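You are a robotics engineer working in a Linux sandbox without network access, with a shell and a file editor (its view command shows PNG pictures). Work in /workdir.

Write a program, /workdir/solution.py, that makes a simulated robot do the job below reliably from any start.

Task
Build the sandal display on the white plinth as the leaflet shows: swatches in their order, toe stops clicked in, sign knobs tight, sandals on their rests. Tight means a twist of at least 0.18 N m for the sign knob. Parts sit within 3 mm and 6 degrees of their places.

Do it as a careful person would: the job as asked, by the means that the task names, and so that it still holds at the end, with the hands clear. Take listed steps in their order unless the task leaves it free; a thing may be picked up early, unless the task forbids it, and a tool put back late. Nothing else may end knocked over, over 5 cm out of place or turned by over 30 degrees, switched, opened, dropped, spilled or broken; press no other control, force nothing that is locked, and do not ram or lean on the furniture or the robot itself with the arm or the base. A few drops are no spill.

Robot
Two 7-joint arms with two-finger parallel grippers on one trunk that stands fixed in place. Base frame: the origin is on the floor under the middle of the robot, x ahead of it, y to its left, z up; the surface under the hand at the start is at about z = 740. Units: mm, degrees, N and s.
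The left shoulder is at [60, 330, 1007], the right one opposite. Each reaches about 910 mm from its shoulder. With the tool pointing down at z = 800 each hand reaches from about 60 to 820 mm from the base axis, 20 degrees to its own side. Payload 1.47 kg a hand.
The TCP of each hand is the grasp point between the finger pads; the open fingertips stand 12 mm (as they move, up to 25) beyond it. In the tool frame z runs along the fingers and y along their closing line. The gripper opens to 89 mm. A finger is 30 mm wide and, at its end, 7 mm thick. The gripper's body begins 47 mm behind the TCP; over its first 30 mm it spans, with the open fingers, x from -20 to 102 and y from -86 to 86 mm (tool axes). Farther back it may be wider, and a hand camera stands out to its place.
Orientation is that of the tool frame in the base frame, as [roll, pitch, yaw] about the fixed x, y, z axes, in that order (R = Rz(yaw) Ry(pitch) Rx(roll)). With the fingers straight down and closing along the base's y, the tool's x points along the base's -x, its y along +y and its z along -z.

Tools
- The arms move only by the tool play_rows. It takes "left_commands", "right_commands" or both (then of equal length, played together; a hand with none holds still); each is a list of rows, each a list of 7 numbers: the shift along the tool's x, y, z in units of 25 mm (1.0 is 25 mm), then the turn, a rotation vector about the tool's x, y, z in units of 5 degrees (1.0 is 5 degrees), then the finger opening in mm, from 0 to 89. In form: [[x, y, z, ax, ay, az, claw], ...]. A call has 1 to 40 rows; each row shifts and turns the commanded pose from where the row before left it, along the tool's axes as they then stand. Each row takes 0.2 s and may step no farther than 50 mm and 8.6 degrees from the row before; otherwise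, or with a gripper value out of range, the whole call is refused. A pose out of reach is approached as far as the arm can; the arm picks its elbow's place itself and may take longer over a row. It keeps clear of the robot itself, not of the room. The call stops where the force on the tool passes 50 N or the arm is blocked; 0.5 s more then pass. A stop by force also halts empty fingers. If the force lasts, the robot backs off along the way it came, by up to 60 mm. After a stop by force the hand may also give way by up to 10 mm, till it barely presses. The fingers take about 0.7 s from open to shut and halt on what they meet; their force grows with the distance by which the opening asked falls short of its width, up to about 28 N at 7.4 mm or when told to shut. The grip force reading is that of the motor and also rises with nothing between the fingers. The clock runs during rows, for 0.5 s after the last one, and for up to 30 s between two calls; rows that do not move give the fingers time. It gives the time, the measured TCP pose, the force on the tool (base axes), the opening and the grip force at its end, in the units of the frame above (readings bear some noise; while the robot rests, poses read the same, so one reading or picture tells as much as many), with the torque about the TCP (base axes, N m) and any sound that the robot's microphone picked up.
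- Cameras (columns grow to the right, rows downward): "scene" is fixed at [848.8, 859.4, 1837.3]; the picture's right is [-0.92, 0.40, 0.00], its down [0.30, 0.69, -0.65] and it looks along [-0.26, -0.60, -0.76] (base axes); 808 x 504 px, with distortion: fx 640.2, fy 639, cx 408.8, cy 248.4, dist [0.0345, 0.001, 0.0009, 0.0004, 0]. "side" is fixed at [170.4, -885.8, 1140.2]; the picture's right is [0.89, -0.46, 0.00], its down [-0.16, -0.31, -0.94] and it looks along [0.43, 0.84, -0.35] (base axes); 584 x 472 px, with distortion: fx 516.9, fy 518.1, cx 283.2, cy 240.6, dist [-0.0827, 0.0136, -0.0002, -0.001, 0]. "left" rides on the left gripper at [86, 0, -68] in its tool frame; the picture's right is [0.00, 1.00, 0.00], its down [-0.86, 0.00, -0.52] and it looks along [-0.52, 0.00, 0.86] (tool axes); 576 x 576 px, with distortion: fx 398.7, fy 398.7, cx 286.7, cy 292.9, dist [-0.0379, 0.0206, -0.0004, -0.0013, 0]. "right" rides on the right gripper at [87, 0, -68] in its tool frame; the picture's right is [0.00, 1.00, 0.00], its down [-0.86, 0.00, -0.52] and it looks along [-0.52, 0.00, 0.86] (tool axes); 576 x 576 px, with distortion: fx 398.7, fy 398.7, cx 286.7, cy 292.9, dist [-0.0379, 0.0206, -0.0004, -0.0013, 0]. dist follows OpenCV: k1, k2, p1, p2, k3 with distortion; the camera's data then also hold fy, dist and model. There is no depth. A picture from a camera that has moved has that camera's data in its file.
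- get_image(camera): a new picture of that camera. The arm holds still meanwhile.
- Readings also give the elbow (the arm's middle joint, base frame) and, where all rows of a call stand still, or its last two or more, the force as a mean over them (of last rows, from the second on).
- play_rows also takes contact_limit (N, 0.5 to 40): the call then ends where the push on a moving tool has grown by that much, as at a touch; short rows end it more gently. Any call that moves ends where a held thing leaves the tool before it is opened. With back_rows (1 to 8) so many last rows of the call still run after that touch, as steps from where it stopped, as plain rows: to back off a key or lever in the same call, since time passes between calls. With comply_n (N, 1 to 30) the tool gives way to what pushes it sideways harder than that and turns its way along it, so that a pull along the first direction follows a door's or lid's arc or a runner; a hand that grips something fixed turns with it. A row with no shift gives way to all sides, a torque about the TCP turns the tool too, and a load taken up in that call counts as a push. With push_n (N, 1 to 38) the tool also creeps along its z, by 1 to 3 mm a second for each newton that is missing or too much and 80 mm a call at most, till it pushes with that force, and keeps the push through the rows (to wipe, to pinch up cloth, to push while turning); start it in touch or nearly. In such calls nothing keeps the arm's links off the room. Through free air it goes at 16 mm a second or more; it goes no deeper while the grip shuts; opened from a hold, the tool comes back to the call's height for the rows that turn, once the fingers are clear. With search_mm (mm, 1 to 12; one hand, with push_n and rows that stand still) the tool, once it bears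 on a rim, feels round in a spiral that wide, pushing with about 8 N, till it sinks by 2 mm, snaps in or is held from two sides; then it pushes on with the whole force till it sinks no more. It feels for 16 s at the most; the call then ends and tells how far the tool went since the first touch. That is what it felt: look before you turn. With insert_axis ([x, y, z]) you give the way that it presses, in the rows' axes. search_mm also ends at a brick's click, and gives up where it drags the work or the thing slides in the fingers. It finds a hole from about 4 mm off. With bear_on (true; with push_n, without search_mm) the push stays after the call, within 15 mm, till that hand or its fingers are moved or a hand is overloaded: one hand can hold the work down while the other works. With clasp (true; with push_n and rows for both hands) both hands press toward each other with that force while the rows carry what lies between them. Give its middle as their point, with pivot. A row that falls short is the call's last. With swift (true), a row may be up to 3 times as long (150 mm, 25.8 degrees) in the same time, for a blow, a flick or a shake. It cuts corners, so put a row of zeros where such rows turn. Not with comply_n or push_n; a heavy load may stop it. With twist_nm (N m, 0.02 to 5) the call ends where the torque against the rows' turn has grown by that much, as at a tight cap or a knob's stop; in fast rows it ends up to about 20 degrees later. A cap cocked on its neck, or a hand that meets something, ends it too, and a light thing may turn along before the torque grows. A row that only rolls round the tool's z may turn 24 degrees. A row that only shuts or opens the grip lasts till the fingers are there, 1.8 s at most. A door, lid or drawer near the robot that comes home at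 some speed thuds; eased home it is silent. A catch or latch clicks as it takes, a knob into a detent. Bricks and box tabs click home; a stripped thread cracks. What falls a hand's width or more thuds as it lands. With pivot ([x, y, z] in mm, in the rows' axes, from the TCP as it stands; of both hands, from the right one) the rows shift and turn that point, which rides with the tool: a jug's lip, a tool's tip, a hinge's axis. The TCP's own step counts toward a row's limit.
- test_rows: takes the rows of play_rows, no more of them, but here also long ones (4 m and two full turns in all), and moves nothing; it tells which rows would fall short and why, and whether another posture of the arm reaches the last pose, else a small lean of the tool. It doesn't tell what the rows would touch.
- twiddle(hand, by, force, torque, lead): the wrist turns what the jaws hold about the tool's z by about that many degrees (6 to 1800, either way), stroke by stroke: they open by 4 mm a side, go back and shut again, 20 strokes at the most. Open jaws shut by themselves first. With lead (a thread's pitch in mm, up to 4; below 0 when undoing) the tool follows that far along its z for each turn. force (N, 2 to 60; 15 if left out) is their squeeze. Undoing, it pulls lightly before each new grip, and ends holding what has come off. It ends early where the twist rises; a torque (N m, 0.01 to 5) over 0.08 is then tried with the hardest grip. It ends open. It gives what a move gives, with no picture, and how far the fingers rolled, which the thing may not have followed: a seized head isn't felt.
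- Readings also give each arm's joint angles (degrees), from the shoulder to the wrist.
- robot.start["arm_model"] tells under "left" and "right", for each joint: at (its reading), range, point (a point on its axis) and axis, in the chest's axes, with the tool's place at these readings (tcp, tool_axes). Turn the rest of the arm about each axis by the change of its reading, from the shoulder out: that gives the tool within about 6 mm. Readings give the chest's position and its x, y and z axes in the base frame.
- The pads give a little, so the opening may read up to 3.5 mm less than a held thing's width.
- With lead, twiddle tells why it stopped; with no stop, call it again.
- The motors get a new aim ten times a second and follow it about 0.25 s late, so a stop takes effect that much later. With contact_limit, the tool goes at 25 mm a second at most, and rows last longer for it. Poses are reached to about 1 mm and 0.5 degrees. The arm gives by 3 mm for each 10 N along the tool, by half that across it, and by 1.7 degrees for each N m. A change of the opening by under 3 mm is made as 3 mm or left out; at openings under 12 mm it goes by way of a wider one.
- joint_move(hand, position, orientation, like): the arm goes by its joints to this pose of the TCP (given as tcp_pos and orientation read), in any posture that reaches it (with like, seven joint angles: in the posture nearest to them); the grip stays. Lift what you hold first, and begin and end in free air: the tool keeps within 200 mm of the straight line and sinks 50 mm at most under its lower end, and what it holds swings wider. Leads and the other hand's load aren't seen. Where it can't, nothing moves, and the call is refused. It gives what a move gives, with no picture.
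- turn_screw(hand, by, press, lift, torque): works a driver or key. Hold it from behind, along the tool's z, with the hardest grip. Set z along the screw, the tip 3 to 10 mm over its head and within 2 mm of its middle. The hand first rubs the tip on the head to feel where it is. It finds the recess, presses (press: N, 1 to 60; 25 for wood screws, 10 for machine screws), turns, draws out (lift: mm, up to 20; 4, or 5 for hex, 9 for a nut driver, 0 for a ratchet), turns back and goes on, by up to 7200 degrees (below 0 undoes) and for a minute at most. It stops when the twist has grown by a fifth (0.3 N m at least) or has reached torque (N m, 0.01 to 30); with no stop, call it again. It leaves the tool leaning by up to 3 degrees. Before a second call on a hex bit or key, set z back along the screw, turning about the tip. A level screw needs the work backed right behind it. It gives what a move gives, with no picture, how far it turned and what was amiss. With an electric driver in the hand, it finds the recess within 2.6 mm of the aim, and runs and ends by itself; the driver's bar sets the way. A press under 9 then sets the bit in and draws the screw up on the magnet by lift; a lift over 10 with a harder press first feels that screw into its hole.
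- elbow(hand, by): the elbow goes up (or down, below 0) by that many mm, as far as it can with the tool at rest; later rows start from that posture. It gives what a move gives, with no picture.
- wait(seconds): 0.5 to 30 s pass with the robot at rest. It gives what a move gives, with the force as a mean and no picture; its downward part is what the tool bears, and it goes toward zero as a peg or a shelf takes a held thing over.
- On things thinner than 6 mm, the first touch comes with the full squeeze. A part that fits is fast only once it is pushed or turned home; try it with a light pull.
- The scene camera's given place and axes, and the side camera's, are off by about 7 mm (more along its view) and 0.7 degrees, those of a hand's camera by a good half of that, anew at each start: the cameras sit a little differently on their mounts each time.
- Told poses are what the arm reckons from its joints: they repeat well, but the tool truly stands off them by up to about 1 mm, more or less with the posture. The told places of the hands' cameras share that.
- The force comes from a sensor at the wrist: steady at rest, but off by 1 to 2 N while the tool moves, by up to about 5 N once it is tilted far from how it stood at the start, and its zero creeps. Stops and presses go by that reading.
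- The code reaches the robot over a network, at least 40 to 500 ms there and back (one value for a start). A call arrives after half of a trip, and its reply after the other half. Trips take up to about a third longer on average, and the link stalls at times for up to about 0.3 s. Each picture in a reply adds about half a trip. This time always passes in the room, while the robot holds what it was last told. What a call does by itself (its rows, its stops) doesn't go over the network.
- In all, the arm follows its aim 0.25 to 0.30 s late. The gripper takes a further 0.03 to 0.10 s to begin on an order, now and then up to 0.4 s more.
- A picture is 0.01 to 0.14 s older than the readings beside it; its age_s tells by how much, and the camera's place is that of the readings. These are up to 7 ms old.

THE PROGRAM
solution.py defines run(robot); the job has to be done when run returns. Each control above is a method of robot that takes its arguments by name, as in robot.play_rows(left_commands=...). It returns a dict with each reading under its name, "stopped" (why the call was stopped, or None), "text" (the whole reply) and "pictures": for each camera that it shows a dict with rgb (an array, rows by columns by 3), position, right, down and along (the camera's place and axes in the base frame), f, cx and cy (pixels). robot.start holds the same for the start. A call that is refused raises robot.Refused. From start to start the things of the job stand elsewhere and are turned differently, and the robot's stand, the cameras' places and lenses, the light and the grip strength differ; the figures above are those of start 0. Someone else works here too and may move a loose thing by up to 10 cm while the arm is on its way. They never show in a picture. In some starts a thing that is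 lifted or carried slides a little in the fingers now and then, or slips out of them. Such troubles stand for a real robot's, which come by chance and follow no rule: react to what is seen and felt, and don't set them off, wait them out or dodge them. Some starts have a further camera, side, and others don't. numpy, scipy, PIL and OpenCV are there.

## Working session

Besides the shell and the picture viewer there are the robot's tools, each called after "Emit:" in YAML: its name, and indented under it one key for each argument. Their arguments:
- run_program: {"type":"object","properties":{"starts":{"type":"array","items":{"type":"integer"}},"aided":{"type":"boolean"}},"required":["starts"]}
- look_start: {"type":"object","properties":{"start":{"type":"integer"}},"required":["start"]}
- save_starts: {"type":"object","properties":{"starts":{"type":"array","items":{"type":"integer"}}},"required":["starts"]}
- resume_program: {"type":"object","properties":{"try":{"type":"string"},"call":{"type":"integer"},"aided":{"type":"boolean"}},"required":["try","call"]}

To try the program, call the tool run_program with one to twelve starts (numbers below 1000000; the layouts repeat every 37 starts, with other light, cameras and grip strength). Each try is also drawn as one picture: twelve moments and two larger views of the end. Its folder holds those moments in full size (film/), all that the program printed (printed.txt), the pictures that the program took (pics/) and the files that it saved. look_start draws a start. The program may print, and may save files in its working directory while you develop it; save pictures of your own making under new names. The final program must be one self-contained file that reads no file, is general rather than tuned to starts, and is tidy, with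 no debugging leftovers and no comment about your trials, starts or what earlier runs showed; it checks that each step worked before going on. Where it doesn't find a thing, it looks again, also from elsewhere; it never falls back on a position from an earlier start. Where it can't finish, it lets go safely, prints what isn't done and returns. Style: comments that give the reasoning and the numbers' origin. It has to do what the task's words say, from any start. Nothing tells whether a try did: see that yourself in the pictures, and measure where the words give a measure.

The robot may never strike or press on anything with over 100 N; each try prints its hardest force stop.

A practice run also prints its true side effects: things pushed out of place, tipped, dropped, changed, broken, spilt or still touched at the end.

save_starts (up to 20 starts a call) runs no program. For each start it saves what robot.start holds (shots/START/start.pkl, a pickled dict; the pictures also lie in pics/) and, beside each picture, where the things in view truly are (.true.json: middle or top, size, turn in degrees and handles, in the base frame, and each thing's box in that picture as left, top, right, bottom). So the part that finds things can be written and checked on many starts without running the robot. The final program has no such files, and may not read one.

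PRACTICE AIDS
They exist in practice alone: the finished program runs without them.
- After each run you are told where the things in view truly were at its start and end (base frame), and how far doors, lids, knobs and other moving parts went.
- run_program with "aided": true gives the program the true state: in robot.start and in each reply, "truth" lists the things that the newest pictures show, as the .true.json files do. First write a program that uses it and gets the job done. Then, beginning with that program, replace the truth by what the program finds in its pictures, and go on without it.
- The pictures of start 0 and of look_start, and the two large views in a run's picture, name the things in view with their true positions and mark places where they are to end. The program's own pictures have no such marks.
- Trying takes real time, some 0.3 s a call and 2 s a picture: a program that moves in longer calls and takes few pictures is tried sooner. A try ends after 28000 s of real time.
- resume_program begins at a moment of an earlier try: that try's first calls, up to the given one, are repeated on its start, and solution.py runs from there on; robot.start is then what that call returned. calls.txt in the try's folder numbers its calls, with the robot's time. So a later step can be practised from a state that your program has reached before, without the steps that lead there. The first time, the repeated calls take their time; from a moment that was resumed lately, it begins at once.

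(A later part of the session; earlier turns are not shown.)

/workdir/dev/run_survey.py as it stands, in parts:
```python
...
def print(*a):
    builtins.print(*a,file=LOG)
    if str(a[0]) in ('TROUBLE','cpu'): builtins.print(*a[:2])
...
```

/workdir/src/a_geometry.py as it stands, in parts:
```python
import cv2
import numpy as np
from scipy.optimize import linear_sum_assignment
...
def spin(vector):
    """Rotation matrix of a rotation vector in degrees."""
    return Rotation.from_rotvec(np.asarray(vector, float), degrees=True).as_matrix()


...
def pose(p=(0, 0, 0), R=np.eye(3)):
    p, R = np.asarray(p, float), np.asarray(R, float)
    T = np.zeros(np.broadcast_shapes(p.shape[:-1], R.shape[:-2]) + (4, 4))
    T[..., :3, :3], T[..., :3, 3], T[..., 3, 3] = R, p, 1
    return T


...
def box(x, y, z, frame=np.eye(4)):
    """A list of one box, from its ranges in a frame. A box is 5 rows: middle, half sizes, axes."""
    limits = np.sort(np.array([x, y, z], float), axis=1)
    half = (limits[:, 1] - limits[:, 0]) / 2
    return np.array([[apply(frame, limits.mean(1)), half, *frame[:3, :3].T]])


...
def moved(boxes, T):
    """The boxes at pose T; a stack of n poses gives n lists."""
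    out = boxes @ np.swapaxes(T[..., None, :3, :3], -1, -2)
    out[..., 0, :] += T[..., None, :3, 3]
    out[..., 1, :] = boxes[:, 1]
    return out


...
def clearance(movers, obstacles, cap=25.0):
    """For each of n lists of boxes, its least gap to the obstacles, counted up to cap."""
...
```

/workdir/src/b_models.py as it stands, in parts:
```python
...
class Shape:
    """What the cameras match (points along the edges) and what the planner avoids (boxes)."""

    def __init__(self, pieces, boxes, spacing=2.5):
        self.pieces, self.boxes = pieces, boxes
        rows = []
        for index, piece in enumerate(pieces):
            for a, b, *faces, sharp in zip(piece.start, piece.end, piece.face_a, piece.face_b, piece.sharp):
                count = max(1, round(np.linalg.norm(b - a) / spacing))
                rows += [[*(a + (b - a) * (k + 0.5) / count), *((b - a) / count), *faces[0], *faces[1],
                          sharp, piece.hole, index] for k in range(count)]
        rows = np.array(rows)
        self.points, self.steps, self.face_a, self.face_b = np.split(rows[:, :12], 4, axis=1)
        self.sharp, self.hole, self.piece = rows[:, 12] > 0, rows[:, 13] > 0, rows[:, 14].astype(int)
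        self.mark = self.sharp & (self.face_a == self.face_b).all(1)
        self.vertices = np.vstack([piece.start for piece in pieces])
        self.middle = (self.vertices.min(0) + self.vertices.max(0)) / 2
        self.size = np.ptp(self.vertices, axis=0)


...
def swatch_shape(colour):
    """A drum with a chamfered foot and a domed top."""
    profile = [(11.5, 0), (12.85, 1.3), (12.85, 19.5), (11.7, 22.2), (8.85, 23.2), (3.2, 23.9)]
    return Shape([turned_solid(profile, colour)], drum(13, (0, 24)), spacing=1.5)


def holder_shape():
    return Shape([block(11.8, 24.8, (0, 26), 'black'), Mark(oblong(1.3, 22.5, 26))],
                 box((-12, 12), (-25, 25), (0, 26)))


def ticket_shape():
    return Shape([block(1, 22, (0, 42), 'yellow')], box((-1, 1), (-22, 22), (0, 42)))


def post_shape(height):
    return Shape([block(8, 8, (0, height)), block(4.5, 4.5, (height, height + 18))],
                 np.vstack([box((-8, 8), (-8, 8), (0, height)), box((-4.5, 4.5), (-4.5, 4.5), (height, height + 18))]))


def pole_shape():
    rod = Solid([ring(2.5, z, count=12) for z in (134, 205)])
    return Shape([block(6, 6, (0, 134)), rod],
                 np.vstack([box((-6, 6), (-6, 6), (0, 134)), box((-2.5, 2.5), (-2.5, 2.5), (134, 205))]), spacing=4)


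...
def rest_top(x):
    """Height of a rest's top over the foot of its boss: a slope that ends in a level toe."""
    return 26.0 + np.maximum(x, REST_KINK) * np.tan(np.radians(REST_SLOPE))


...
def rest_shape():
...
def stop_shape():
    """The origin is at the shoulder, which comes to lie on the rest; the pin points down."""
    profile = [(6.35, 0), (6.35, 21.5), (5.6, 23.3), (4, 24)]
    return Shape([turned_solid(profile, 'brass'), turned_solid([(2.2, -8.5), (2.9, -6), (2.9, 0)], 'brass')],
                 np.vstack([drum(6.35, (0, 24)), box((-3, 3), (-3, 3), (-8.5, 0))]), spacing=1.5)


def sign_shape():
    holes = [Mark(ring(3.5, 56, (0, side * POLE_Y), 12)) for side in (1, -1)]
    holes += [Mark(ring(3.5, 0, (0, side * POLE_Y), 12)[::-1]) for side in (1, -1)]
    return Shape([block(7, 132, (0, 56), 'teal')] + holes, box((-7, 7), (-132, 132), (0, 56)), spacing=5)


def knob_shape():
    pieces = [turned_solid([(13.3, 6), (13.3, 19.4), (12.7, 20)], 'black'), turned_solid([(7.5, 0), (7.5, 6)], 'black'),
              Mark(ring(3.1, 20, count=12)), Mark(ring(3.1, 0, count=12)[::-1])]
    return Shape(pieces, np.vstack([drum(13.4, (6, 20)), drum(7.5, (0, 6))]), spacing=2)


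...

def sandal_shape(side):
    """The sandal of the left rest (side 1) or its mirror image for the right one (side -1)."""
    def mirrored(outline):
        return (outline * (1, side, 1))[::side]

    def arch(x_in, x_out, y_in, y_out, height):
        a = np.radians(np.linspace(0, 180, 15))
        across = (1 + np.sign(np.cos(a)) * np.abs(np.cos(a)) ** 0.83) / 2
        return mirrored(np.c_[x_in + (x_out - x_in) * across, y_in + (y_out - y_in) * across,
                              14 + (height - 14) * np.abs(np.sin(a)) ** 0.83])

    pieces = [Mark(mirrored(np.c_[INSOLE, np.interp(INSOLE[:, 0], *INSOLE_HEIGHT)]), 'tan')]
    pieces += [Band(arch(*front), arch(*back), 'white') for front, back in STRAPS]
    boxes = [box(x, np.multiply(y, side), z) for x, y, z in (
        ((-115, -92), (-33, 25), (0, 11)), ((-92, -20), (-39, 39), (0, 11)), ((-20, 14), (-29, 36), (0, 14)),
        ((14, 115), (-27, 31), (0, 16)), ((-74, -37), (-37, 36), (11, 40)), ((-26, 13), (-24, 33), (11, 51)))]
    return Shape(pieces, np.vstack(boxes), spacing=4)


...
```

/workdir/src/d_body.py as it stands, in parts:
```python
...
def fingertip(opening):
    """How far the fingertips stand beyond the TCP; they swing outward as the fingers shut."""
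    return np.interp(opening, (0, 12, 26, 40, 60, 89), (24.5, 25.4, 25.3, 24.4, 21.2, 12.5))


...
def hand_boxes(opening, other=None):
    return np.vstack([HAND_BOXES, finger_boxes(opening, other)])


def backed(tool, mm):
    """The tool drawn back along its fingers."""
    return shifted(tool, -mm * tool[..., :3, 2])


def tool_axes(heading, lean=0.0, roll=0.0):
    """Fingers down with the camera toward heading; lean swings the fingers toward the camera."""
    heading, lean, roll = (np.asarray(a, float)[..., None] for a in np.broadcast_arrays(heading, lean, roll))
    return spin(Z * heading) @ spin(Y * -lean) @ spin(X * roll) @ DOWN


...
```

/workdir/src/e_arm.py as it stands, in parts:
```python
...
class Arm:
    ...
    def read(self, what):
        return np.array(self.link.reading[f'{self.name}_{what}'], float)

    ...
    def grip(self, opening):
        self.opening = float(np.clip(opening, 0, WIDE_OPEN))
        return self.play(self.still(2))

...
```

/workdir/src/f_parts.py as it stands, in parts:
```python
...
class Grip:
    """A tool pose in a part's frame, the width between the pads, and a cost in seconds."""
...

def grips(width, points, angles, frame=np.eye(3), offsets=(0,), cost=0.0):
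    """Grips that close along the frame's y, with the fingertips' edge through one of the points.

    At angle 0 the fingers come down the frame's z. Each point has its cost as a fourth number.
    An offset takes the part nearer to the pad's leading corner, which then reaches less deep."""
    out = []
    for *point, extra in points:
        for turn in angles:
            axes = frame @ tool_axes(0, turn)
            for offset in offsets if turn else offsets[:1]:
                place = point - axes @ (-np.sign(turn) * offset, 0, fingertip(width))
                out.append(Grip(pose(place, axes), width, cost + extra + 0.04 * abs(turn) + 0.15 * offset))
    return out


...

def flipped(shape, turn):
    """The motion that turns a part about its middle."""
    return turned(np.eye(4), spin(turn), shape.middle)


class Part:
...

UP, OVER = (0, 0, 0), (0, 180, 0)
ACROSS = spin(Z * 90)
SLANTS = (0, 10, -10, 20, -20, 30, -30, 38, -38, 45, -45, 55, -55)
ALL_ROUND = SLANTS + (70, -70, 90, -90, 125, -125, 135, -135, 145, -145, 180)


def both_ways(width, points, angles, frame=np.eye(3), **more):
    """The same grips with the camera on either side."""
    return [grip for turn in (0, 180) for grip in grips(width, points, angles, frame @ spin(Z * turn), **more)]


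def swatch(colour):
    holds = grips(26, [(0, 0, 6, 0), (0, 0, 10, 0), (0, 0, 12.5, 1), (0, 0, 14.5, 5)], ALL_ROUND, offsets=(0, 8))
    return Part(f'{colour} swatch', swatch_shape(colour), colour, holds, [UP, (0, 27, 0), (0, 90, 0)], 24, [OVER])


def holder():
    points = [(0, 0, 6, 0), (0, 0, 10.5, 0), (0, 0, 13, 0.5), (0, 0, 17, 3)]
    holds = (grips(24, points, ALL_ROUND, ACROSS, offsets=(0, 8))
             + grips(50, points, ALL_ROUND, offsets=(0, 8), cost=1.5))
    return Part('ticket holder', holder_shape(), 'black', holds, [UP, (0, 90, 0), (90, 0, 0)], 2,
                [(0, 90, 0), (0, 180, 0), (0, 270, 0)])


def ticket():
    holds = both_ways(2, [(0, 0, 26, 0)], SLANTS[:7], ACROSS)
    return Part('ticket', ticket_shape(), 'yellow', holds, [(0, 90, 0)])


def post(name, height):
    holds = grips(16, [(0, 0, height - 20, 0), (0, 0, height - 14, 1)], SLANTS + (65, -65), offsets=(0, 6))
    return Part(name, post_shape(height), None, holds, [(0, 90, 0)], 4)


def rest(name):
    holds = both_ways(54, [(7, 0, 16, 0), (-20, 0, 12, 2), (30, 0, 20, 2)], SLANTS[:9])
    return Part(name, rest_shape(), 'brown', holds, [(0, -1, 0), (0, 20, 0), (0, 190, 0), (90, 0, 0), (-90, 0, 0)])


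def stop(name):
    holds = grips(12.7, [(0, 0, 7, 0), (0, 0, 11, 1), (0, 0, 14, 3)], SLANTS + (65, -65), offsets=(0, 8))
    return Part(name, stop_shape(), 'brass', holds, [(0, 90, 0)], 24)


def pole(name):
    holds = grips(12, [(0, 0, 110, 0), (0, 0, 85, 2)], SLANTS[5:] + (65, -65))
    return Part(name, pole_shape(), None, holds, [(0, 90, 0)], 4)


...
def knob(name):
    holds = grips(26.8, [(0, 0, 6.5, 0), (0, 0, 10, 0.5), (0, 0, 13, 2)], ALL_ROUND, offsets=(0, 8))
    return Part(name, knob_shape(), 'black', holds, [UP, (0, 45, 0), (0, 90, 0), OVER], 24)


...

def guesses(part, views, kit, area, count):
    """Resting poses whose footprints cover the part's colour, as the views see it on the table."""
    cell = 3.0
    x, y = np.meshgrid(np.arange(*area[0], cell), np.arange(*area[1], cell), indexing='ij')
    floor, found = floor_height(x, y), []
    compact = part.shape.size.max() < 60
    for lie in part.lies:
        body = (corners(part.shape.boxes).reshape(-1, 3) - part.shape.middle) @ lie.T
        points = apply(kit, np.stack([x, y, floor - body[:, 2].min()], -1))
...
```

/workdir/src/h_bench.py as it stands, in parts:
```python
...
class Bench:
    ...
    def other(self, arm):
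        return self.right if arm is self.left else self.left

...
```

```bash
cd /workdir && cat dev/run_survey.py dev/exp.py dev/mini.py; ls runs; ls runs/023*| head -30; ls shots/0 shots/0/pics; cat shots/0/pics/000_scene.true.json | head -c 3000
```

```text
import pickle,io,builtins
LOG=io.StringIO()
def print(*a):
    builtins.print(*a,file=LOG)
    if str(a[0]) in ('TROUBLE','cpu'): builtins.print(*a[:2])
def run(robot):
    t0=time.process_time()
    b=Bench(robot); b.views=[]
    snap=b.snap
    def snap2(arm):
        v=snap(arm); v.truth=b.link.reading.get('truth'); v.hand=arm.name
        P=Posture(arm.shoulder,arm.tool()[None])
        print(arm.name,'t',b.link.reading['t'],'p',arm.tool()[:3,3].round(),'roll %.0f J7 %.0f bend %.0f J6 %.0f'%(P.roll[0],arm.roll_sign*arm.read('joint angles')[6],P.bend[0],arm.read('joint angles')[5]),'elbow err',(arm.read('elbow')-P.elbow[0]).round())
        return v
    b.snap=snap2
    try:
        b.find_kit()
        arm=b.right
        T={}
        b.use(b.right)
        for v in b.views:
            for t in v.truth or []: T[(t['name'],tuple(t['centre']))]=t
        b.unseen=b.unseen[1:]; b.unseen=np.vstack([b.unseen,box((-220,220),(-440,440),(-40,40))])
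        for t in T.values():
            if 'swatch' in t['name'] and (t['tilt']>5 or 'black' in t['name']) or 'holder' in t['name']:
                v=b.look(arm,t['centre'],190,prefer=lambda s,T:0.1*angle(s,-Z)); v.target=t['name']; b.views.append(v); s0=v.camera[:3,2]
                v=b.look(arm,t['centre'],190,prefer=lambda s,T:0.3*np.abs(angle(s,s0)-45)); v.target=t['name']; b.views.append(v)
    except Trouble as e: print('TROUBLE',e)
    out=[]
    for v in b.views:
        d=dict(v.__dict__); d['seat']=dict(v.seat.__dict__); d.pop('maps'); d.pop('open'); out.append(d)
    pickle.dump(dict(kit=b.kit,views=out),open('data.pkl','wb'))
    print('cpu',time.process_time()-t0,'t',b.link.reading['t'])
    open('log.txt','w').write(LOG.getvalue())
def run(robot):
    b=Bot(robot); b.g={'left':89,'right':89}
    b.hop('right',[350,-430,1100],ori(),1100)
    h='left'
    b.hop(h,[400,330,1100],ori(),1100)
    b.look(h,[703,300,755],230,0,-10); b.look(h,[535,320,755],170,0,-31); b.look(h,[535,320,755],200,0,15)
    b.look(h,[515,216,765],260,0,-31,up=1000); b.look(h,[600,216,765],200,0,-31);  b.look(h,[430,216,765],200,0,-31)
    b.look(h,[515,216,765],260,-60,10,up=1000)
    b.look(h,[403,402,770],150,0,15,up=1000); b.look(h,[403,402,770],150,0,-31); b.look(h,[403,402,770],150,90,0)
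    b.hop(h,[400,430,1100],ori(),1100)
    h='right'
    b.look(h,[380,-443,770],140,0,-31,up=1000); b.look(h,[380,-443,770],150,38,20); b.look(h,[380,-443,770],150,-52,20)
    b.look(h,[535,-330,755],170,0,-31,up=1000)
    b.look(h,[680,-236,761],140,0,20,up=1000); b.look(h,[729,-259,761],140,-20,20)
    b.hop(h,[680,-236,830],ori(),1000,g=50); b.exact(h,[680,-236,790],step=10); b.grip(h,0); b.rel(h,[0,0,40],step=10); b.pic(h)
    b.hop(h,[400,-100,950],ori(-45),1000)
    b.look('left',[400,-100,921],150,-45,59,up=1050)
    b.look('left',[400,-100,921],150,-45,75)
    b.hop('left',[400,430,1100],ori(),1100)
    b.hop(h,[680,-236,830],ori(),1000); b.touch(h,[0,0,-42]); b.grip(h,50); b.rel(h,[0,0,60])
import numpy as np, time
from scipy.spatial.transform import Rotation as Rot
DOWN=np.diag([-1.,1,-1])
def ori(yaw=0,pitch=0,roll=0):
    return Rot.from_euler('z',yaw,degrees=True).as_matrix()@Rot.from_euler('y',-pitch,degrees=True).as_matrix()@Rot.from_euler('x',roll,degrees=True).as_matrix()@DOWN
np.set_printoptions(suppress=True,precision=2)
class Bot:
    verbose=False
    def __init__(s,robot):
        s.r=robot; s.last=robot.start; s.g={h:(89 if robot.start[h+'_gripper_width']>85 else 0) for h in ('left','right')}
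        s.cmd={h:s.pose(h) for h in s.g}
    def pose(s,h):
        return np.array(s.last[h+'_tcp_pos'],float),Rot.from_euler('xyz',s.last[h+'_orientation'],degrees=True).as_matrix()
    def rows(s,h,p,R,g,step=40,rs=8):
        p0,R0=s.cmd[h]; p=np.array(p,float); R=R0 if R is None else R
        rv=Rot.from_matrix(R0.T@R).as_rotvec(); n=max(1,int(np.ceil(max(np.linalg.norm(p-p0)/step,np.degrees(np.linalg.norm(rv))/rs))))
        out=[]; Rc=R0; dR=Rot.from_rotvec(rv/n).as_matrix()
        for i in range(n):
            out.append(list(Rc.T@(p-p0)/n/25)+list(np.degrees(rv)/n/5)+[g]); Rc=Rc@dR
        return [[float(v) for v in r] for r in out]
    def rep(s,h,tag):
        l=s.last
        extra=[x for x in l['text'].split('\n') if not x.startswith(('t:','left_','right_','chest','left joints','right joints','stop'))]
        print(h[0],tag,'at',l[h+'_tcp_pos'],l[h+'_orientation'],'F',l[h+'_contact_force'],'T',l[h+'_ft_torque'],'w',l[h+'_gripper_width'],'t',l['t'],(l['stopped'] or '')[14:90],extra or '')
    def move(s,h,p,R=None,g=None,step=40,**kw):
        if g is not None: s.g[h]=g
        R=s.cmd[h][1] if R is None else R
        rows=s.rows(h,p,R,s.g[h],step)
        for i in range(0,len(rows),40):
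            s.last=s.r.play_rows(**{h+'_commands':rows[i:i+40]},**kw)
            if s.last['stopped']: break
        q,Q=s.pose(h)
        s.cmd[h]=(np.array(p,float),R)
        if s.last['stopped'] or np.linalg.norm(q-p)>4 : s.cmd[h]=(q,Q)
        if s.last['stopped'] or kw or s.verbose or 'reach' in s.last['text']: s.rep(h,'to '+str(np.round(p,1)))
        return s.last
    def rel(s,h,d,**kw): return s.move(h,s.cmd[h][0]+np.array(d,float),**kw)
    def grip(s,h,g):
        s.g[h]=g; s.last=s.r.play_rows(**{h+'_commands':[[0,0,0,0,0,0,g]]*2}); s.rep(h,'grip %g'%g)
    def still(s,h,n=2,**kw):
        s.last=s.r.play_rows(**{h+'_commands':[[0,0,0,0,0,0,s.g[h]]]*n},**kw); kw and s.rep(h,'still '+str({k:v for k,v in kw.items() if k!='insert_axis'}))
        if kw: s.cmd[h]=s.pose(h)
    def pic(s,h):
        r=s.r.get_image(camera=h); s.truth=r.get('truth'); return r['pictures'][h]
    def look(s,h,P,d,yaw=0,pitch=0,roll=0,up=None):
        R=ori(yaw,pitch,roll); cam=np.array(P,float)-d*R@np.array([-.52,0,.855]); p=cam-R@np.array([86,0,-68.])
        if up:
            c=s.cmd[h][0]; s.move(h,[c[0],c[1],max(up,c[2])]); s.move(h,[p[0],p[1],max(up,p[2])],R)
        s.move(h,p,R); s.still(h,1); return s.pic(h)
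    def show(s,*keys):
        t=s.last.get('truth') or []
        for x in t:
            if any(k in x['name'] for k in keys): print('   TRUE',x['name'],x['centre'],x['yaw'],x['tilt'],x['foot_top_z'])
    def exact(s,h,p,R=None,tol=0.9,n=2,**kw):
        "move, then correct the command by what the reading misses"
        s.move(h,p,R,**kw); R=s.cmd[h][1]
        for i in range(n):
            q,Q=s.pose(h)
            if i and np.linalg.norm(q-p)<tol: break
            if i==0: s.still(h,1); q,Q=s.pose(h)
            if np.linalg.norm(q-p)<tol: break
            s.cmd[h]=(q,Q); s.move(h,p,R)
    def hop(s,h,p,R=None,up=1000,g=None):
        c=s.cmd[h][0]
        if c[2]<up-1: s.move(h,[c[0],c[1],up])
        s.move(h,[p[0],p[1],max(up,p[2])],R,g=g); s.exact(h,p,R)
    def touch(s,h,d,lim=3,step=2):
        return s.rel(h,d,step=step,contact_limit=lim)
    def insert(s,h,push=10,search=4):
        ax=s.cmd[h][1].T@np.array([0,0,-1.])
        s.still(h,3,push_n=push,search_mm=search,insert_axis=[float(a) for a in ax])
    def both(s,d,n=2,**kw):
        "d: hand -> base shift"
        rows={}
        for h,v in d.items():
            p,R=s.cmd[h]; v=np.array(v,float); rows[h+'_commands']=[[float(a) for a in R.T@v/n/25]+[0,0,0,s.g[h]]]*n+[[0,0,0,0,0,0,s.g[h]]]*2; s.cmd[h]=(p+v,R)
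        s.last=s.r.play_rows(**rows,**kw)
        for h in d: s.rep(h,'both')
003_start0
004_start0
005_start0
006_start0
007_start0
008_start0
009_start0
010_start0
011_start0
012_start0
013_start0
014_start0
015_start0
016_start0
017_start0
018_start0
019_start0
020_start0
021_start0
021_start13
023_start18
023_start20
023_start27
023_start28
023_start32
023_start36
023_start4
023_start54
023_start68
023_start7
runs/023_start18:
calls.txt
data.pkl
film
film.png
log.txt
pics
printed.txt
solution.py

runs/023_start20:
calls.txt
data.pkl
film
film.png
log.txt
pics
printed.txt
solution.py

runs/023_start27:
calls.txt
data.pkl
film
film.png
log.txt
pics
printed.txt
solution.py

shots/0:
pics
start.pkl

shots/0/pics:
000_left.json
000_left.png
000_left.true.json
000_right.json
000_right.png
000_right.true.json
000_scene.json
000_scene.png
000_scene.true.json
000_side.json
000_side.png
000_side.true.json
{"time_s": 0.0, "things": [{"name": "yellow leather swatch", "centre": [748.0, -318.0, 756.0], "size": [26.0, 26.0, 24.0], "yaw": -67.0, "tilt": 27, "foot_top_z": [737.0, 775.0], "box": [239, 184, 253, 197]}, {"name": "black leather swatch", "centre": [697.0, -458.0, 756.0], "size": [26.0, 26.0, 24.0], "yaw": -175.0, "tilt": 28, "foot_top_z": [739.0, 774.0], "box": [245, 144, 258, 155]}, {"name": "green leather swatch", "centre": [729.0, -259.0, 761.0], "size": [26.0, 26.0, 24.0], "yaw": 122.0, "tilt": 0, "foot_top_z": [749.0, 773.0], "box": [254, 196, 266, 210]}, {"name": "red leather swatch", "centre": [661.0, -412.0, 761.0], "size": [26.0, 26.0, 24.0], "yaw": -15.0, "tilt": 0, "foot_top_z": [749.0, 773.0], "box": [263, 149, 276, 162]}, {"name": "blue leather swatch", "centre": [680.0, -236.0, 761.0], "size": [26.0, 26.0, 24.0], "yaw": 175.0, "tilt": 0, "foot_top_z": [749.0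, 773.0], "box": [276, 196, 289, 210]}, {"name": "ticket holder", "centre": [380.0, -443.0, 762.0], "size": [50.0, 24.0, 26.0], "yaw": -142.0, "tilt": 0, "foot_top_z": [749.0, 775.0], "box": [360, 109, 377, 129]}, {"name": "display ticket", "centre": [403.0, 402.0, 773.0], "size": [44.0, 2.0, 42.0], "yaw": -90.0, "tilt": 3, "foot_top_z": [752.0, 794.0], "box": [519, 363, 534, 391]}, {"name": "short post", "centre": [565.0, 405.0, 787.0], "size": [16.0, 16.0, 73.0], "yaw": 90.0, "tilt": 0, "foot_top_z": [751.0, 824.0], "box": [443, 396, 456, 418]}, {"name": "shoe rest", "centre": [514.0, 320.0, 781.0], "size": [240.0, 54.0, 47.0], "yaw": -180.0, "tilt": 3, "foot_top_z": [751.0, 810.0], "box": [393, 338, 510, 389]}, {"name": "sign pole", "centre": [620.0, 405.0, 853.0], "size": [12.0, 12.0, 205.0], "yaw": 90.0, "tilt": 0, "foot_top_z": [751.0, 956.0], "box": [417, 371, 427, 429]}, {"name": "chalk two-strap sandal", "centre": [515.0, 216.0, 774.0], "size": [230.0, 78.0, 51.0], "yaw": -180.0, "tilt": 0, "foot_top_z": [749.0, 800.0], "box": [375, 297, 479, 355]}, {"name": "long post", "centre": [565.0, -415.0, 802.0], "size": [16.0, 16.0, 103.0], "yaw": 90.0, "tilt": 0, "foot_top_z": [751.0, 854.0], "box": [298, 114, 309, 144]}, {"name": "shoe rest", "centre": [514.0, -330.0, 781.0], "size": [240.0, 54.0, 47.0], "yaw": -180.0, "tilt": 3, "foot_top_z": [751.0, 810.0], "box": [286, 142, 381, 167]}, {"name": "sign pole", "centre": [620.0, -415.0, 853.0], "size": [12.0, 12.0, 205.0], "yaw": 90.0, "tilt": 0, "foot_top_z": [751.0, 956.0], "box": [271, 84, 287, 150]}, {"name": "chalk two-strap sandal", "centre": [515.0, -225.0, 774.0], "size": [230.0, 78.0, 51.0], "yaw": -180.0, "tilt": 0, "foot_top_z": [749.0, 800.0], "box": [304, 166, 396, 207]}, {"name": "display sign", "centre":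 [703.0, 300.0, 777.0], "size": [264.0, 14.0, 56.0], "yaw": -90.0, "tilt": 0, "foot_top_z": [749.0, 805.0], "box": [327, 326, 388, 463]}]}
```

View /workdir/start0/pics/000_scene.png

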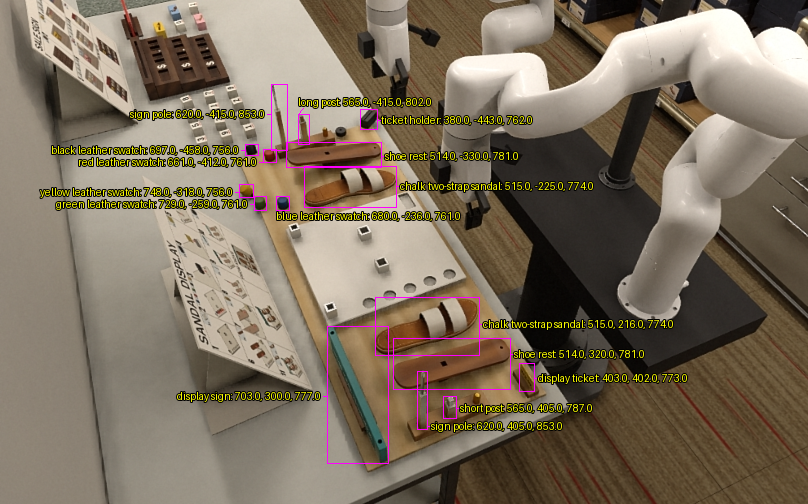

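```bash
cd /workdir && grep -l "snap" runs/*/printed.txt; for r in $(grep -l "snap" runs/*/printed.txt | tail -2); do echo == $r; cut -c1-230 $r | grep -v TRUE | tail -42; done
```

```text
runs/016_start0/printed.txt
== runs/016_start0/printed.txt
r grip 30 at [412.6, -52.9, 875.9] [-179.9, 5.9, 179.9] F [-0.2, 0.0, 0.2] T [0.01, -0.02, 0.01] w 29.6 t 206.6  
r grip 0 at [412.8, -53.0, 921.5] [180.0, 6.0, 179.9] F [-0.1, 0.1, 0.0] T [-0.01, 0.0, 0.0] w 0.0 t 209.7  
l heel at [622.5, -52.6, 918.8] [179.8, 19.7, 160.2] F [0.3, -0.2, 0.2] T [0.03, -0.03, -0.01] w 0.0 t 223.3  
   rest ([523.0, -54.0, 870.0], -180.0, 1, [845.0, 895.0]) []
r both at [418.2, -53.8, 904.0] [179.7, 0.3, -180.0] F [0.0, 0.0, 0.2] T [0.01, 0.01, 0.02] w 0.0 t 226.9  
   rest ([523.0, -54.0, 870.0], -180.0, 1, [845.0, 895.0]) []
r both at [418.8, -52.9, 903.1] [179.7, 0.4, 180.0] F [0.2, 0.0, 2.7] T [-0.02, 0.01, 0.01] w 0.0 t 228.4  
l both at [623.0, -53.0, 918.6] [179.9, 19.8, 160.1] F [0.1, -0.1, 3.9] T [0.08, 0.02, -0.03] w 0.0 t 228.4  
   rest ([524.0, -54.0, 870.0], 180.0, 1, [844.0, 895.0]) []
r both at [418.7, -53.1, 902.2] [179.6, 0.4, 180.0] F [-0.3, 0.1, 5.0] T [-0.02, -0.01, 0.02] w 0.0 t 229.8  
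l both at [622.9, -53.6, 918.8] [179.9, 20.1, 160.1] F [0.6, 0.1, 7.6] T [0.12, 0.06, -0.05] w 0.0 t 229.8  
   rest ([524.0, -54.0, 870.0], 180.0, 1, [843.0, 896.0]) []
r both at [419.4, -52.4, 901.7] [179.6, 0.5, 180.0] F [-0.7, 0.2, 8.2] T [-0.04, 0.04, 0.01] w 0.0 t 231.3  
l both at [623.3, -54.1, 919.1] [179.9, 20.2, 160.1] F [-0.2, 0.4, 11.7] T [0.15, 0.06, -0.07] w 0.0 t 231.3  
   rest ([524.0, -54.0, 869.0], 179.0, 2, [843.0, 896.0]) []
r both at [419.9, -51.6, 900.8] [179.6, 0.6, -179.9] F [-1.2, 0.1, 10.6] T [-0.02, 0.03, 0.0] w 0.0 t 232.8  
l both at [623.5, -54.3, 919.3] [-180.0, 20.4, 160.1] F [-0.4, 0.4, 15.2] T [0.17, 0.09, -0.06] w 0.0 t 232.8  
   rest ([524.0, -54.0, 869.0], 179.0, 2, [842.0, 897.0]) []
r both at [420.2, -50.9, 900.1] [179.5, 0.5, -179.9] F [-1.9, 0.0, 13.4] T [-0.04, 0.05, 0.0] w 0.0 t 234.3  
l both at [623.4, -54.7, 919.7] [180.0, 20.5, 160.0] F [-0.9, 0.7, 18.8] T [0.22, 0.09, -0.09] w 0.0 t 234.3  
   rest ([525.0, -54.0, 869.0], 178.0, 2, [842.0, 897.0]) []
r both at [420.4, -50.7, 899.6] [179.4, 0.6, -179.9] F [-2.1, 0.2, 16.2] T [-0.04, 0.09, 0.0] w 0.0 t 235.8  
l both at [623.5, -55.9, 919.9] [180.0, 20.6, 160.0] F [-1.5, 1.2, 22.5] T [0.25, 0.15, -0.1] w 0.0 t 235.8  
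   rest ([524.0, -54.0, 869.0], 178.0, 2, [841.0, 897.0]) []
r both at [419.9, -49.7, 899.0] [179.4, 0.6, -179.9] F [-4.1, 0.5, 19.8] T [-0.06, 0.11, 0.01] w 0.0 t 237.3  ['heard: snap']
l both at [623.5, -56.3, 919.9] [-179.9, 20.8, 160.1] F [-2.0, 1.7, 25.6] T [0.25, 0.17, -0.07] w 0.0 t 237.3  ['heard: snap']
   rest ([525.0, -54.0, 869.0], 178.0, 2, [841.0, 897.0]) []
r both at [419.8, -49.0, 898.5] [179.3, 0.6, -180.0] F [-4.8, -0.3, 23.2] T [-0.03, 0.15, -0.05] w 0.0 t 238.7  
l both at [623.2, -56.2, 920.1] [-179.9, 20.9, 160.0] F [-2.4, 1.8, 29.4] T [0.29, 0.21, -0.08] w 0.0 t 238.7  
   rest ([525.0, -54.0, 869.0], 178.0, 2, [841.0, 898.0]) []
r both at [419.9, -48.5, 898.2] [179.3, 0.6, 179.9] F [-6.1, -0.5, 26.8] T [-0.09, 0.16, -0.13] w 0.0 t 240.2  
l both at [623.2, -56.7, 920.3] [-180.0, 21.0, 159.9] F [-3.3, 3.0, 33.3] T [0.35, 0.27, -0.16] w 0.0 t 240.2  
   rest ([525.0, -54.0, 869.0], 177.0, 3, [840.0, 898.0]) []
r both at [419.9, -47.1, 898.1] [179.3, 0.7, 179.9] F [-6.3, -0.6, 29.3] T [-0.09, 0.19, -0.14] w 0.0 t 241.7  
l both at [623.2, -57.6, 920.3] [-179.9, 21.2, 159.9] F [-3.5, 3.9, 37.9] T [0.37, 0.26, -0.18] w 0.0 t 241.7  
   rest ([525.0, -54.0, 869.0], 177.0, 3, [840.0, 898.0]) []
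r both at [420.1, -47.0, 897.6] [179.3, 0.7, -180.0] F [-7.7, -0.7, 33.4] T [-0.08, 0.2, -0.16] w 0.0 t 243.1  
l both at [623.1, -58.2, 920.6] [-179.9, 21.3, 159.8] F [-4.7, 4.6, 41.7] T [0.39, 0.3, -0.19] w 0.0 t 243.1  
   rest ([525.0, -54.0, 869.0], 176.0, 3, [839.0, 899.0]) []
r both at [420.1, -46.2, 897.1] [179.2, 0.9, 179.9] F [-7.4, -0.8, 36.6] T [-0.12, 0.2, -0.17] w 0.0 t 244.6  
l both at [623.2, -58.9, 921.1] [-179.8, 21.4, 159.7] F [-6.3, 5.1, 45.7] T [0.46, 0.37, -0.2] w 0.0 t 244.6  
   rest ([525.0, -54.0, 869.0], 176.0, 3, [839.0, 899.0]) []
```

```bash
cd /workdir && head -5 runs/023_start4/calls.txt; tail -3 runs/023_start4/calls.txt; grep -h -o "\['.*" runs/0[01]*/printed.txt | cut -c1-260 | sed 's/[0-9.]\+/N/g' | sort | uniq -c | sort -rn | head -30; ls runs/023_start4/pics | head
```

```text
1 0.6 s test_rows
2 4.4 s play_rows
3 6.2 s elbow
4 6.6 s test_rows
5 8.6 s play_rows
93 135.9 s play_rows
94 138.7 s play_rows
95 139.0 s get_image
     34 ['stops so far: N, the hardest at N N']
      4 ['stops so far: N, the hardest at N N', 'stopped in row N (right hand): the force on the tool passed its limit at N N (the readings are from after the stop); the commanded pose is now the measured one']
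      3 ['right hand out of reach, approached as far as the arm can: row N (row N: joint N at its end (N is at the shoulder); short by N mm and N degrees)']
      3 ['fingers rolled: N', 'strokes: N']
      2 ['the left tool went since the first touch: [N, -N, -N]']
      2 ['right hand out of reach, approached as far as the arm can: row N (row N: the arm is stretched; short by N mm and N degrees)']
      2 ['heard: snap']
      1 ['the right tool went since the first touch: [N, N, -N]']
      1 ['the right tool went since the first touch: [N, -N, -N]']
      1 ['the right tool went since the first touch: [N, -N, -N]', 'stops so far: N, the hardest at N N']
      1 ['the right tool went since the first touch: [-N, N, -N]']
      1 ['the right tool went since the first touch: [-N, N, -N]', 'stopped in row N (right hand): it sank and bears again, or is held from two sides; the commanded pose is now the measured one']
      1 ['the right tool went since the first touch: [-N, -N, -N]']
      1 ['the left tool went since the first touch: [-N, N, N]']
      1 ['the left tool went since the first touch: [-N, N, -N]']
      1 ['stops so far: N, the hardest at N N', "stopped in row N (right hand): the force on the tool changed by as much as was asked; the commanded pose now lies on the row's line, as far along as the tool got"]
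      1 ['stopped', 'text', 'taken', 'truth', 'pictures']
      1 ['stopped', 'text', 't', 'left_tcp_pos', 'left_orientation', 'left_contact_force', 'left_ft_torque', 'left_gripper_width', 'left_finger_force', 'left_joint angles', 'left_elbow', 'right_tcp_pos', 'right_orientation', 'right_contact_force', 'right_ft_torque', '
      1 ['left hand out of reach, approached as far as the arm can: row N (row N: joint N at its end (N is at the shoulder); short by N mm and N degrees)']
000_left.json
000_left.png
000_right.json
000_right.png
000_scene.json
000_scene.png
000_side.json
000_side.png
007_left.json
007_left.png
```

```bash
cd /workdir && python - <<'EOF'
import re
s=open('src/f_parts.py').read()
a=s.index('def grips('); b=s.index('def flipped(')
s=s[:a]+'''def grips(width, patch, tips, angles, frame=np.eye(4), cost=0.0):
    """Grips that close along a frame's y on a patch, given by its half width along x and its range along z.

    tips are the x and the z that the middle of the fingertips' edge may have. At angle 0 the
    fingers come down the frame's z. Only what lies 2 mm inside the pads' rim counts as held."""
    x, z = np.meshgrid(np.linspace(-patch[0], patch[0], 9), np.linspace(*patch[1], 25))
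    points, out = np.c_[x.ravel(), np.zeros(x.size), z.ravel()], []
    for turn, x, z in itertools.product(angles, *tips):
        axes = tool_axes(0, turn)
        across, _, along = ((points - (x, 0, z)) @ axes).T
        share = np.mean((np.abs(across) < 13) & (along < -2) & (along > -36))
        if share > 0.15:
            tool = frame @ pose((x, 0, z) - fingertip(width) * axes[:, 2], axes)
            out.append(Grip(tool, width, cost + 0.05 * abs(turn) + 0.1 * abs(x) + 3 * max(0.45 / share - 1, 0) ** 2))
    return out


def both_ways(width, patch, tips, angles, frame, cost=0.0):
    """The same grips with the camera on either side."""
    return [grip for turn in (0, 180) for grip in grips(width, patch, tips, angles, frame @ pose(R=spin(Z * turn)), cost)]


def clear_grips(holds, shape):
    """Those of some equally wide grips to which the hand can come without running into the part itself."""
    tools, hand = np.array([grip.tool for grip in holds]), hand_boxes(holds[0].width + 6)
    gaps = np.min([clearance(moved(hand, backed(tools, mm)), shape.boxes) for mm in (0, 20)], axis=0)
    return [grip for grip, gap in zip(holds, gaps) if gap > 0.5]


'''+s[b:]
a=s.index('UP, OVER ='); b=s.index('def guesses(')
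s=s[:a]+'''UP, OVER = (0, 0, 0), (0, 180, 0)
ACROSS = pose(R=spin(Z * 90))
SLANTS = (0, 10, -10, 20, -20, 30, -30, 38, -38, 45, -45, 55, -55)
ALL_ROUND = SLANTS + (70, -70, 90, -90, 125, -125, 135, -135, 145, -145, 180)


def swatch(colour):
    holds = grips(26, (0, (1.3, 19.5)), ((0, 6, -6), (6, 10, 12.7, 14.5)), ALL_ROUND)
    return Part(f'{colour} swatch', swatch_shape(colour), colour, holds, [UP, (0, 27, 0), (0, 90, 0)], 24, [OVER])


def holder():
    patch, tips = (12, (0, 26)), ((0, 6, -6), (6, 10.5, 13, 17))
    holds = grips(24, patch, tips, ALL_ROUND, ACROSS) + grips(50, patch, tips, ALL_ROUND, cost=1.5)
    return Part('ticket holder', holder_shape(), 'black', holds, [UP, (0, 90, 0), (90, 0, 0)], 2,
                [(0, 90, 0), (0, 180, 0), (0, 270, 0)])


def ticket():
    holds = both_ways(2, (13, (28, 42)), ((0,), (26,)), SLANTS[:7], ACROSS)
    return Part('ticket', ticket_shape(), 'yellow', holds, [(0, 90, 0)])


def post(name, height):
    holds = grips(16, (8, (height - 20, height)), ((0, 5, -5), (height - 20, height - 14)), SLANTS + (65, -65))
    return Part(name, post_shape(height), None, holds, [(0, 90, 0)], 4)


def rest(name):
    holds = [grip for x, cost in ((7, 0), (-20, 2), (30, 2)) for grip in both_ways(
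        54, (13, (-8, 0)), ((0,), (-11,)), SLANTS[:9], pose((x, 0, rest_top(x))), cost)]
    return Part(name, rest_shape(), 'brown', holds, [(0, -1, 0), (0, 20, 0), (0, 190, 0), (90, 0, 0), (-90, 0, 0)])


def stop(name):
    holds = grips(12.7, (0, (0, 21.5)), ((0, 6, -6), (7, 11, 14)), SLANTS + (65, -65))
    return Part(name, stop_shape(), 'brass', holds, [(0, 90, 0)], 24)


def pole(name):
    holds = [grip for z, cost in ((110, 0), (85, 2)) for grip in grips(
        12, (6, (z, z + 20)), ((0, 6, -6), (z,)), SLANTS[5:] + (65, -65), cost=cost)]
    return Part(name, pole_shape(), None, holds, [(0, 90, 0)], 4)


def sign():
    """It is taken by its faces, or by its long edges where it lies flat."""
    holds = []
    for y in (0, 25, -25, 50, -50):
        holds += grips(14, (13, (34, 56)), ((0,), (32,)), SLANTS, pose((0, y, 0)) @ ACROSS, abs(y) / 20)
        holds += both_ways(56, (13, (-7, 7)), ((0,), (-4, 0)), SLANTS[:9], pose((0, y, 28), spin(Y * 90)) @ ACROSS,
                           15 + abs(y) / 20)
    return Part('sign', sign_shape(), 'teal', holds, [UP, (0, 90, 0)], 2, [OVER])


def knob(name):
    holds = grips(26.8, (0, (6, 20)), ((0, 6, -6), (6.5, 10, 13)), ALL_ROUND)
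    return Part(name, knob_shape(), 'black', holds, [UP, (0, 45, 0), (0, 90, 0), OVER], 24)


def sandal(name, side):
    """Behind the straps the sole's edges run parallel, 6 degrees askew."""
    holds = both_ways(56, (13, (0, 14)), ((0,), (3, 7)), SLANTS[:9], pose((33, 3 * side, 0), spin(Z * -6 * side)))
    return Part(name, sandal_shape(side), 'tan', holds, [UP])


'''+s[b:]
open('src/f_parts.py','w').write(s)

s=open('src/a_geometry.py').read()
s=s.replace('import cv2\n','import functools\nimport itertools\n\nimport cv2\n',1)
open('src/a_geometry.py','w').write(s)

s=open('src/b_models.py').read()
for n in ('pole_shape','rest_shape','stop_shape','knob_shape'):
    s=s.replace('def %s('%n,'@functools.cache\ndef %s('%n)
s=s.replace('''    """What the cameras match (points along the edges) and what the planner avoids (boxes)."""''','''    """What the cameras match (points along the edges) and what the planner avoids (boxes).

    Parts that come in pairs share one shape, which tells that either may stand in for the other."""''')
open('src/b_models.py','w').write(s)
EOF
python --version; cat > /tmp/t.py <<'EOF'
exec(open('/workdir/dev/lib.py').read())
import time
for f in (lambda:swatch('red'),holder,ticket,lambda:post('p',55),lambda:rest('r'),lambda:stop('s'),lambda:pole('p'),sign,lambda:knob('k'),lambda:sandal('s',1)):
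    t=time.time(); p=f(); print(p.name,len(p.grips),'%.2f'%(time.time()-t),np.sort([g.cost for g in p.grips])[[0,1,2,-1]])
EOF
OMP_NUM_THREADS=1 python /tmp/t.py
```

```text
Python 3.13.15
red swatch 206 0.03 [ 0.    0.05  0.5  19.46]
ticket holder 544 0.03 [ 0.    0.    0.   20.36]
ticket 14 0.00 [0.  0.  0.5 1.5]
p 90 0.01 [0.   0.   0.5  9.26]
r 52 0.01 [0.  0.  0.5 3.9]
s 115 0.02 [ 0.    0.05  0.5  13.11]
p 49 0.01 [ 1.5  1.5  1.9 14.4]
sign 212 0.02 [ 0.    0.5   0.5  19.55]
k 149 0.02 [ 0.    0.    0.19 19.46]Traceback (most recent call last):
  File "/tmp/t.py", line 4, in <module>
    t=time.time(); p=f(); print(p.name,len(p.grips),'%.2f'%(time.time()-t),np.sort([g.cost for g in p.grips])[[0,1,2,-1]])
                                                                           ~~~~~~~~~~~~~~~~~~~~~~~~~~~~~~~~~~^^^^^^^^^^^^
IndexError: index 0 is out of bounds for axis 0 with size 0
```

```bash
cd /workdir && python - <<'EOF'
s=open('src/b_models.py').read()
s=s.replace('''        ((14, 115), (-27, 31), (0, 16)), ((-74, -37), (-37, 36), (11, 40)), ((-26, 13), (-24, 33), (11, 51)))]
    return Shape(pieces, np.vstack(boxes), spacing=4)''','''        ((56, 115), (-27, 28), (0, 16)), ((-74, -37), (-37, 36), (11, 40)), ((-26, 13), (-24, 33), (11, 51)))]
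    return Shape(pieces, np.vstack(boxes + [box((-23, 23), (-28, 28), (0, 15), sandal_waist(side))]), spacing=4)''')
s=s.replace('''def sandal_shape(side):''','''def sandal_waist(side):
    """Behind the straps the sole's edges run parallel, 56 mm apart and 6 degrees askew."""
    return pose((33, 3 * side, 0), spin(Z * -6 * side))


def sandal_shape(side):''')
open('src/b_models.py','w').write(s)
s=open('src/f_parts.py').read()
s=s.replace('''    """Behind the straps the sole's edges run parallel, 6 degrees askew."""
''','').replace("SLANTS[:9], pose((33, 3 * side, 0), spin(Z * -6 * side)))","SLANTS[:9], sandal_waist(side))")
open('src/f_parts.py','w').write(s)
EOF
OMP_NUM_THREADS=1 python /tmp/t.py | tail -1
```

```text
s 20 0.01 [0.   0.   0.5  2.05]
```

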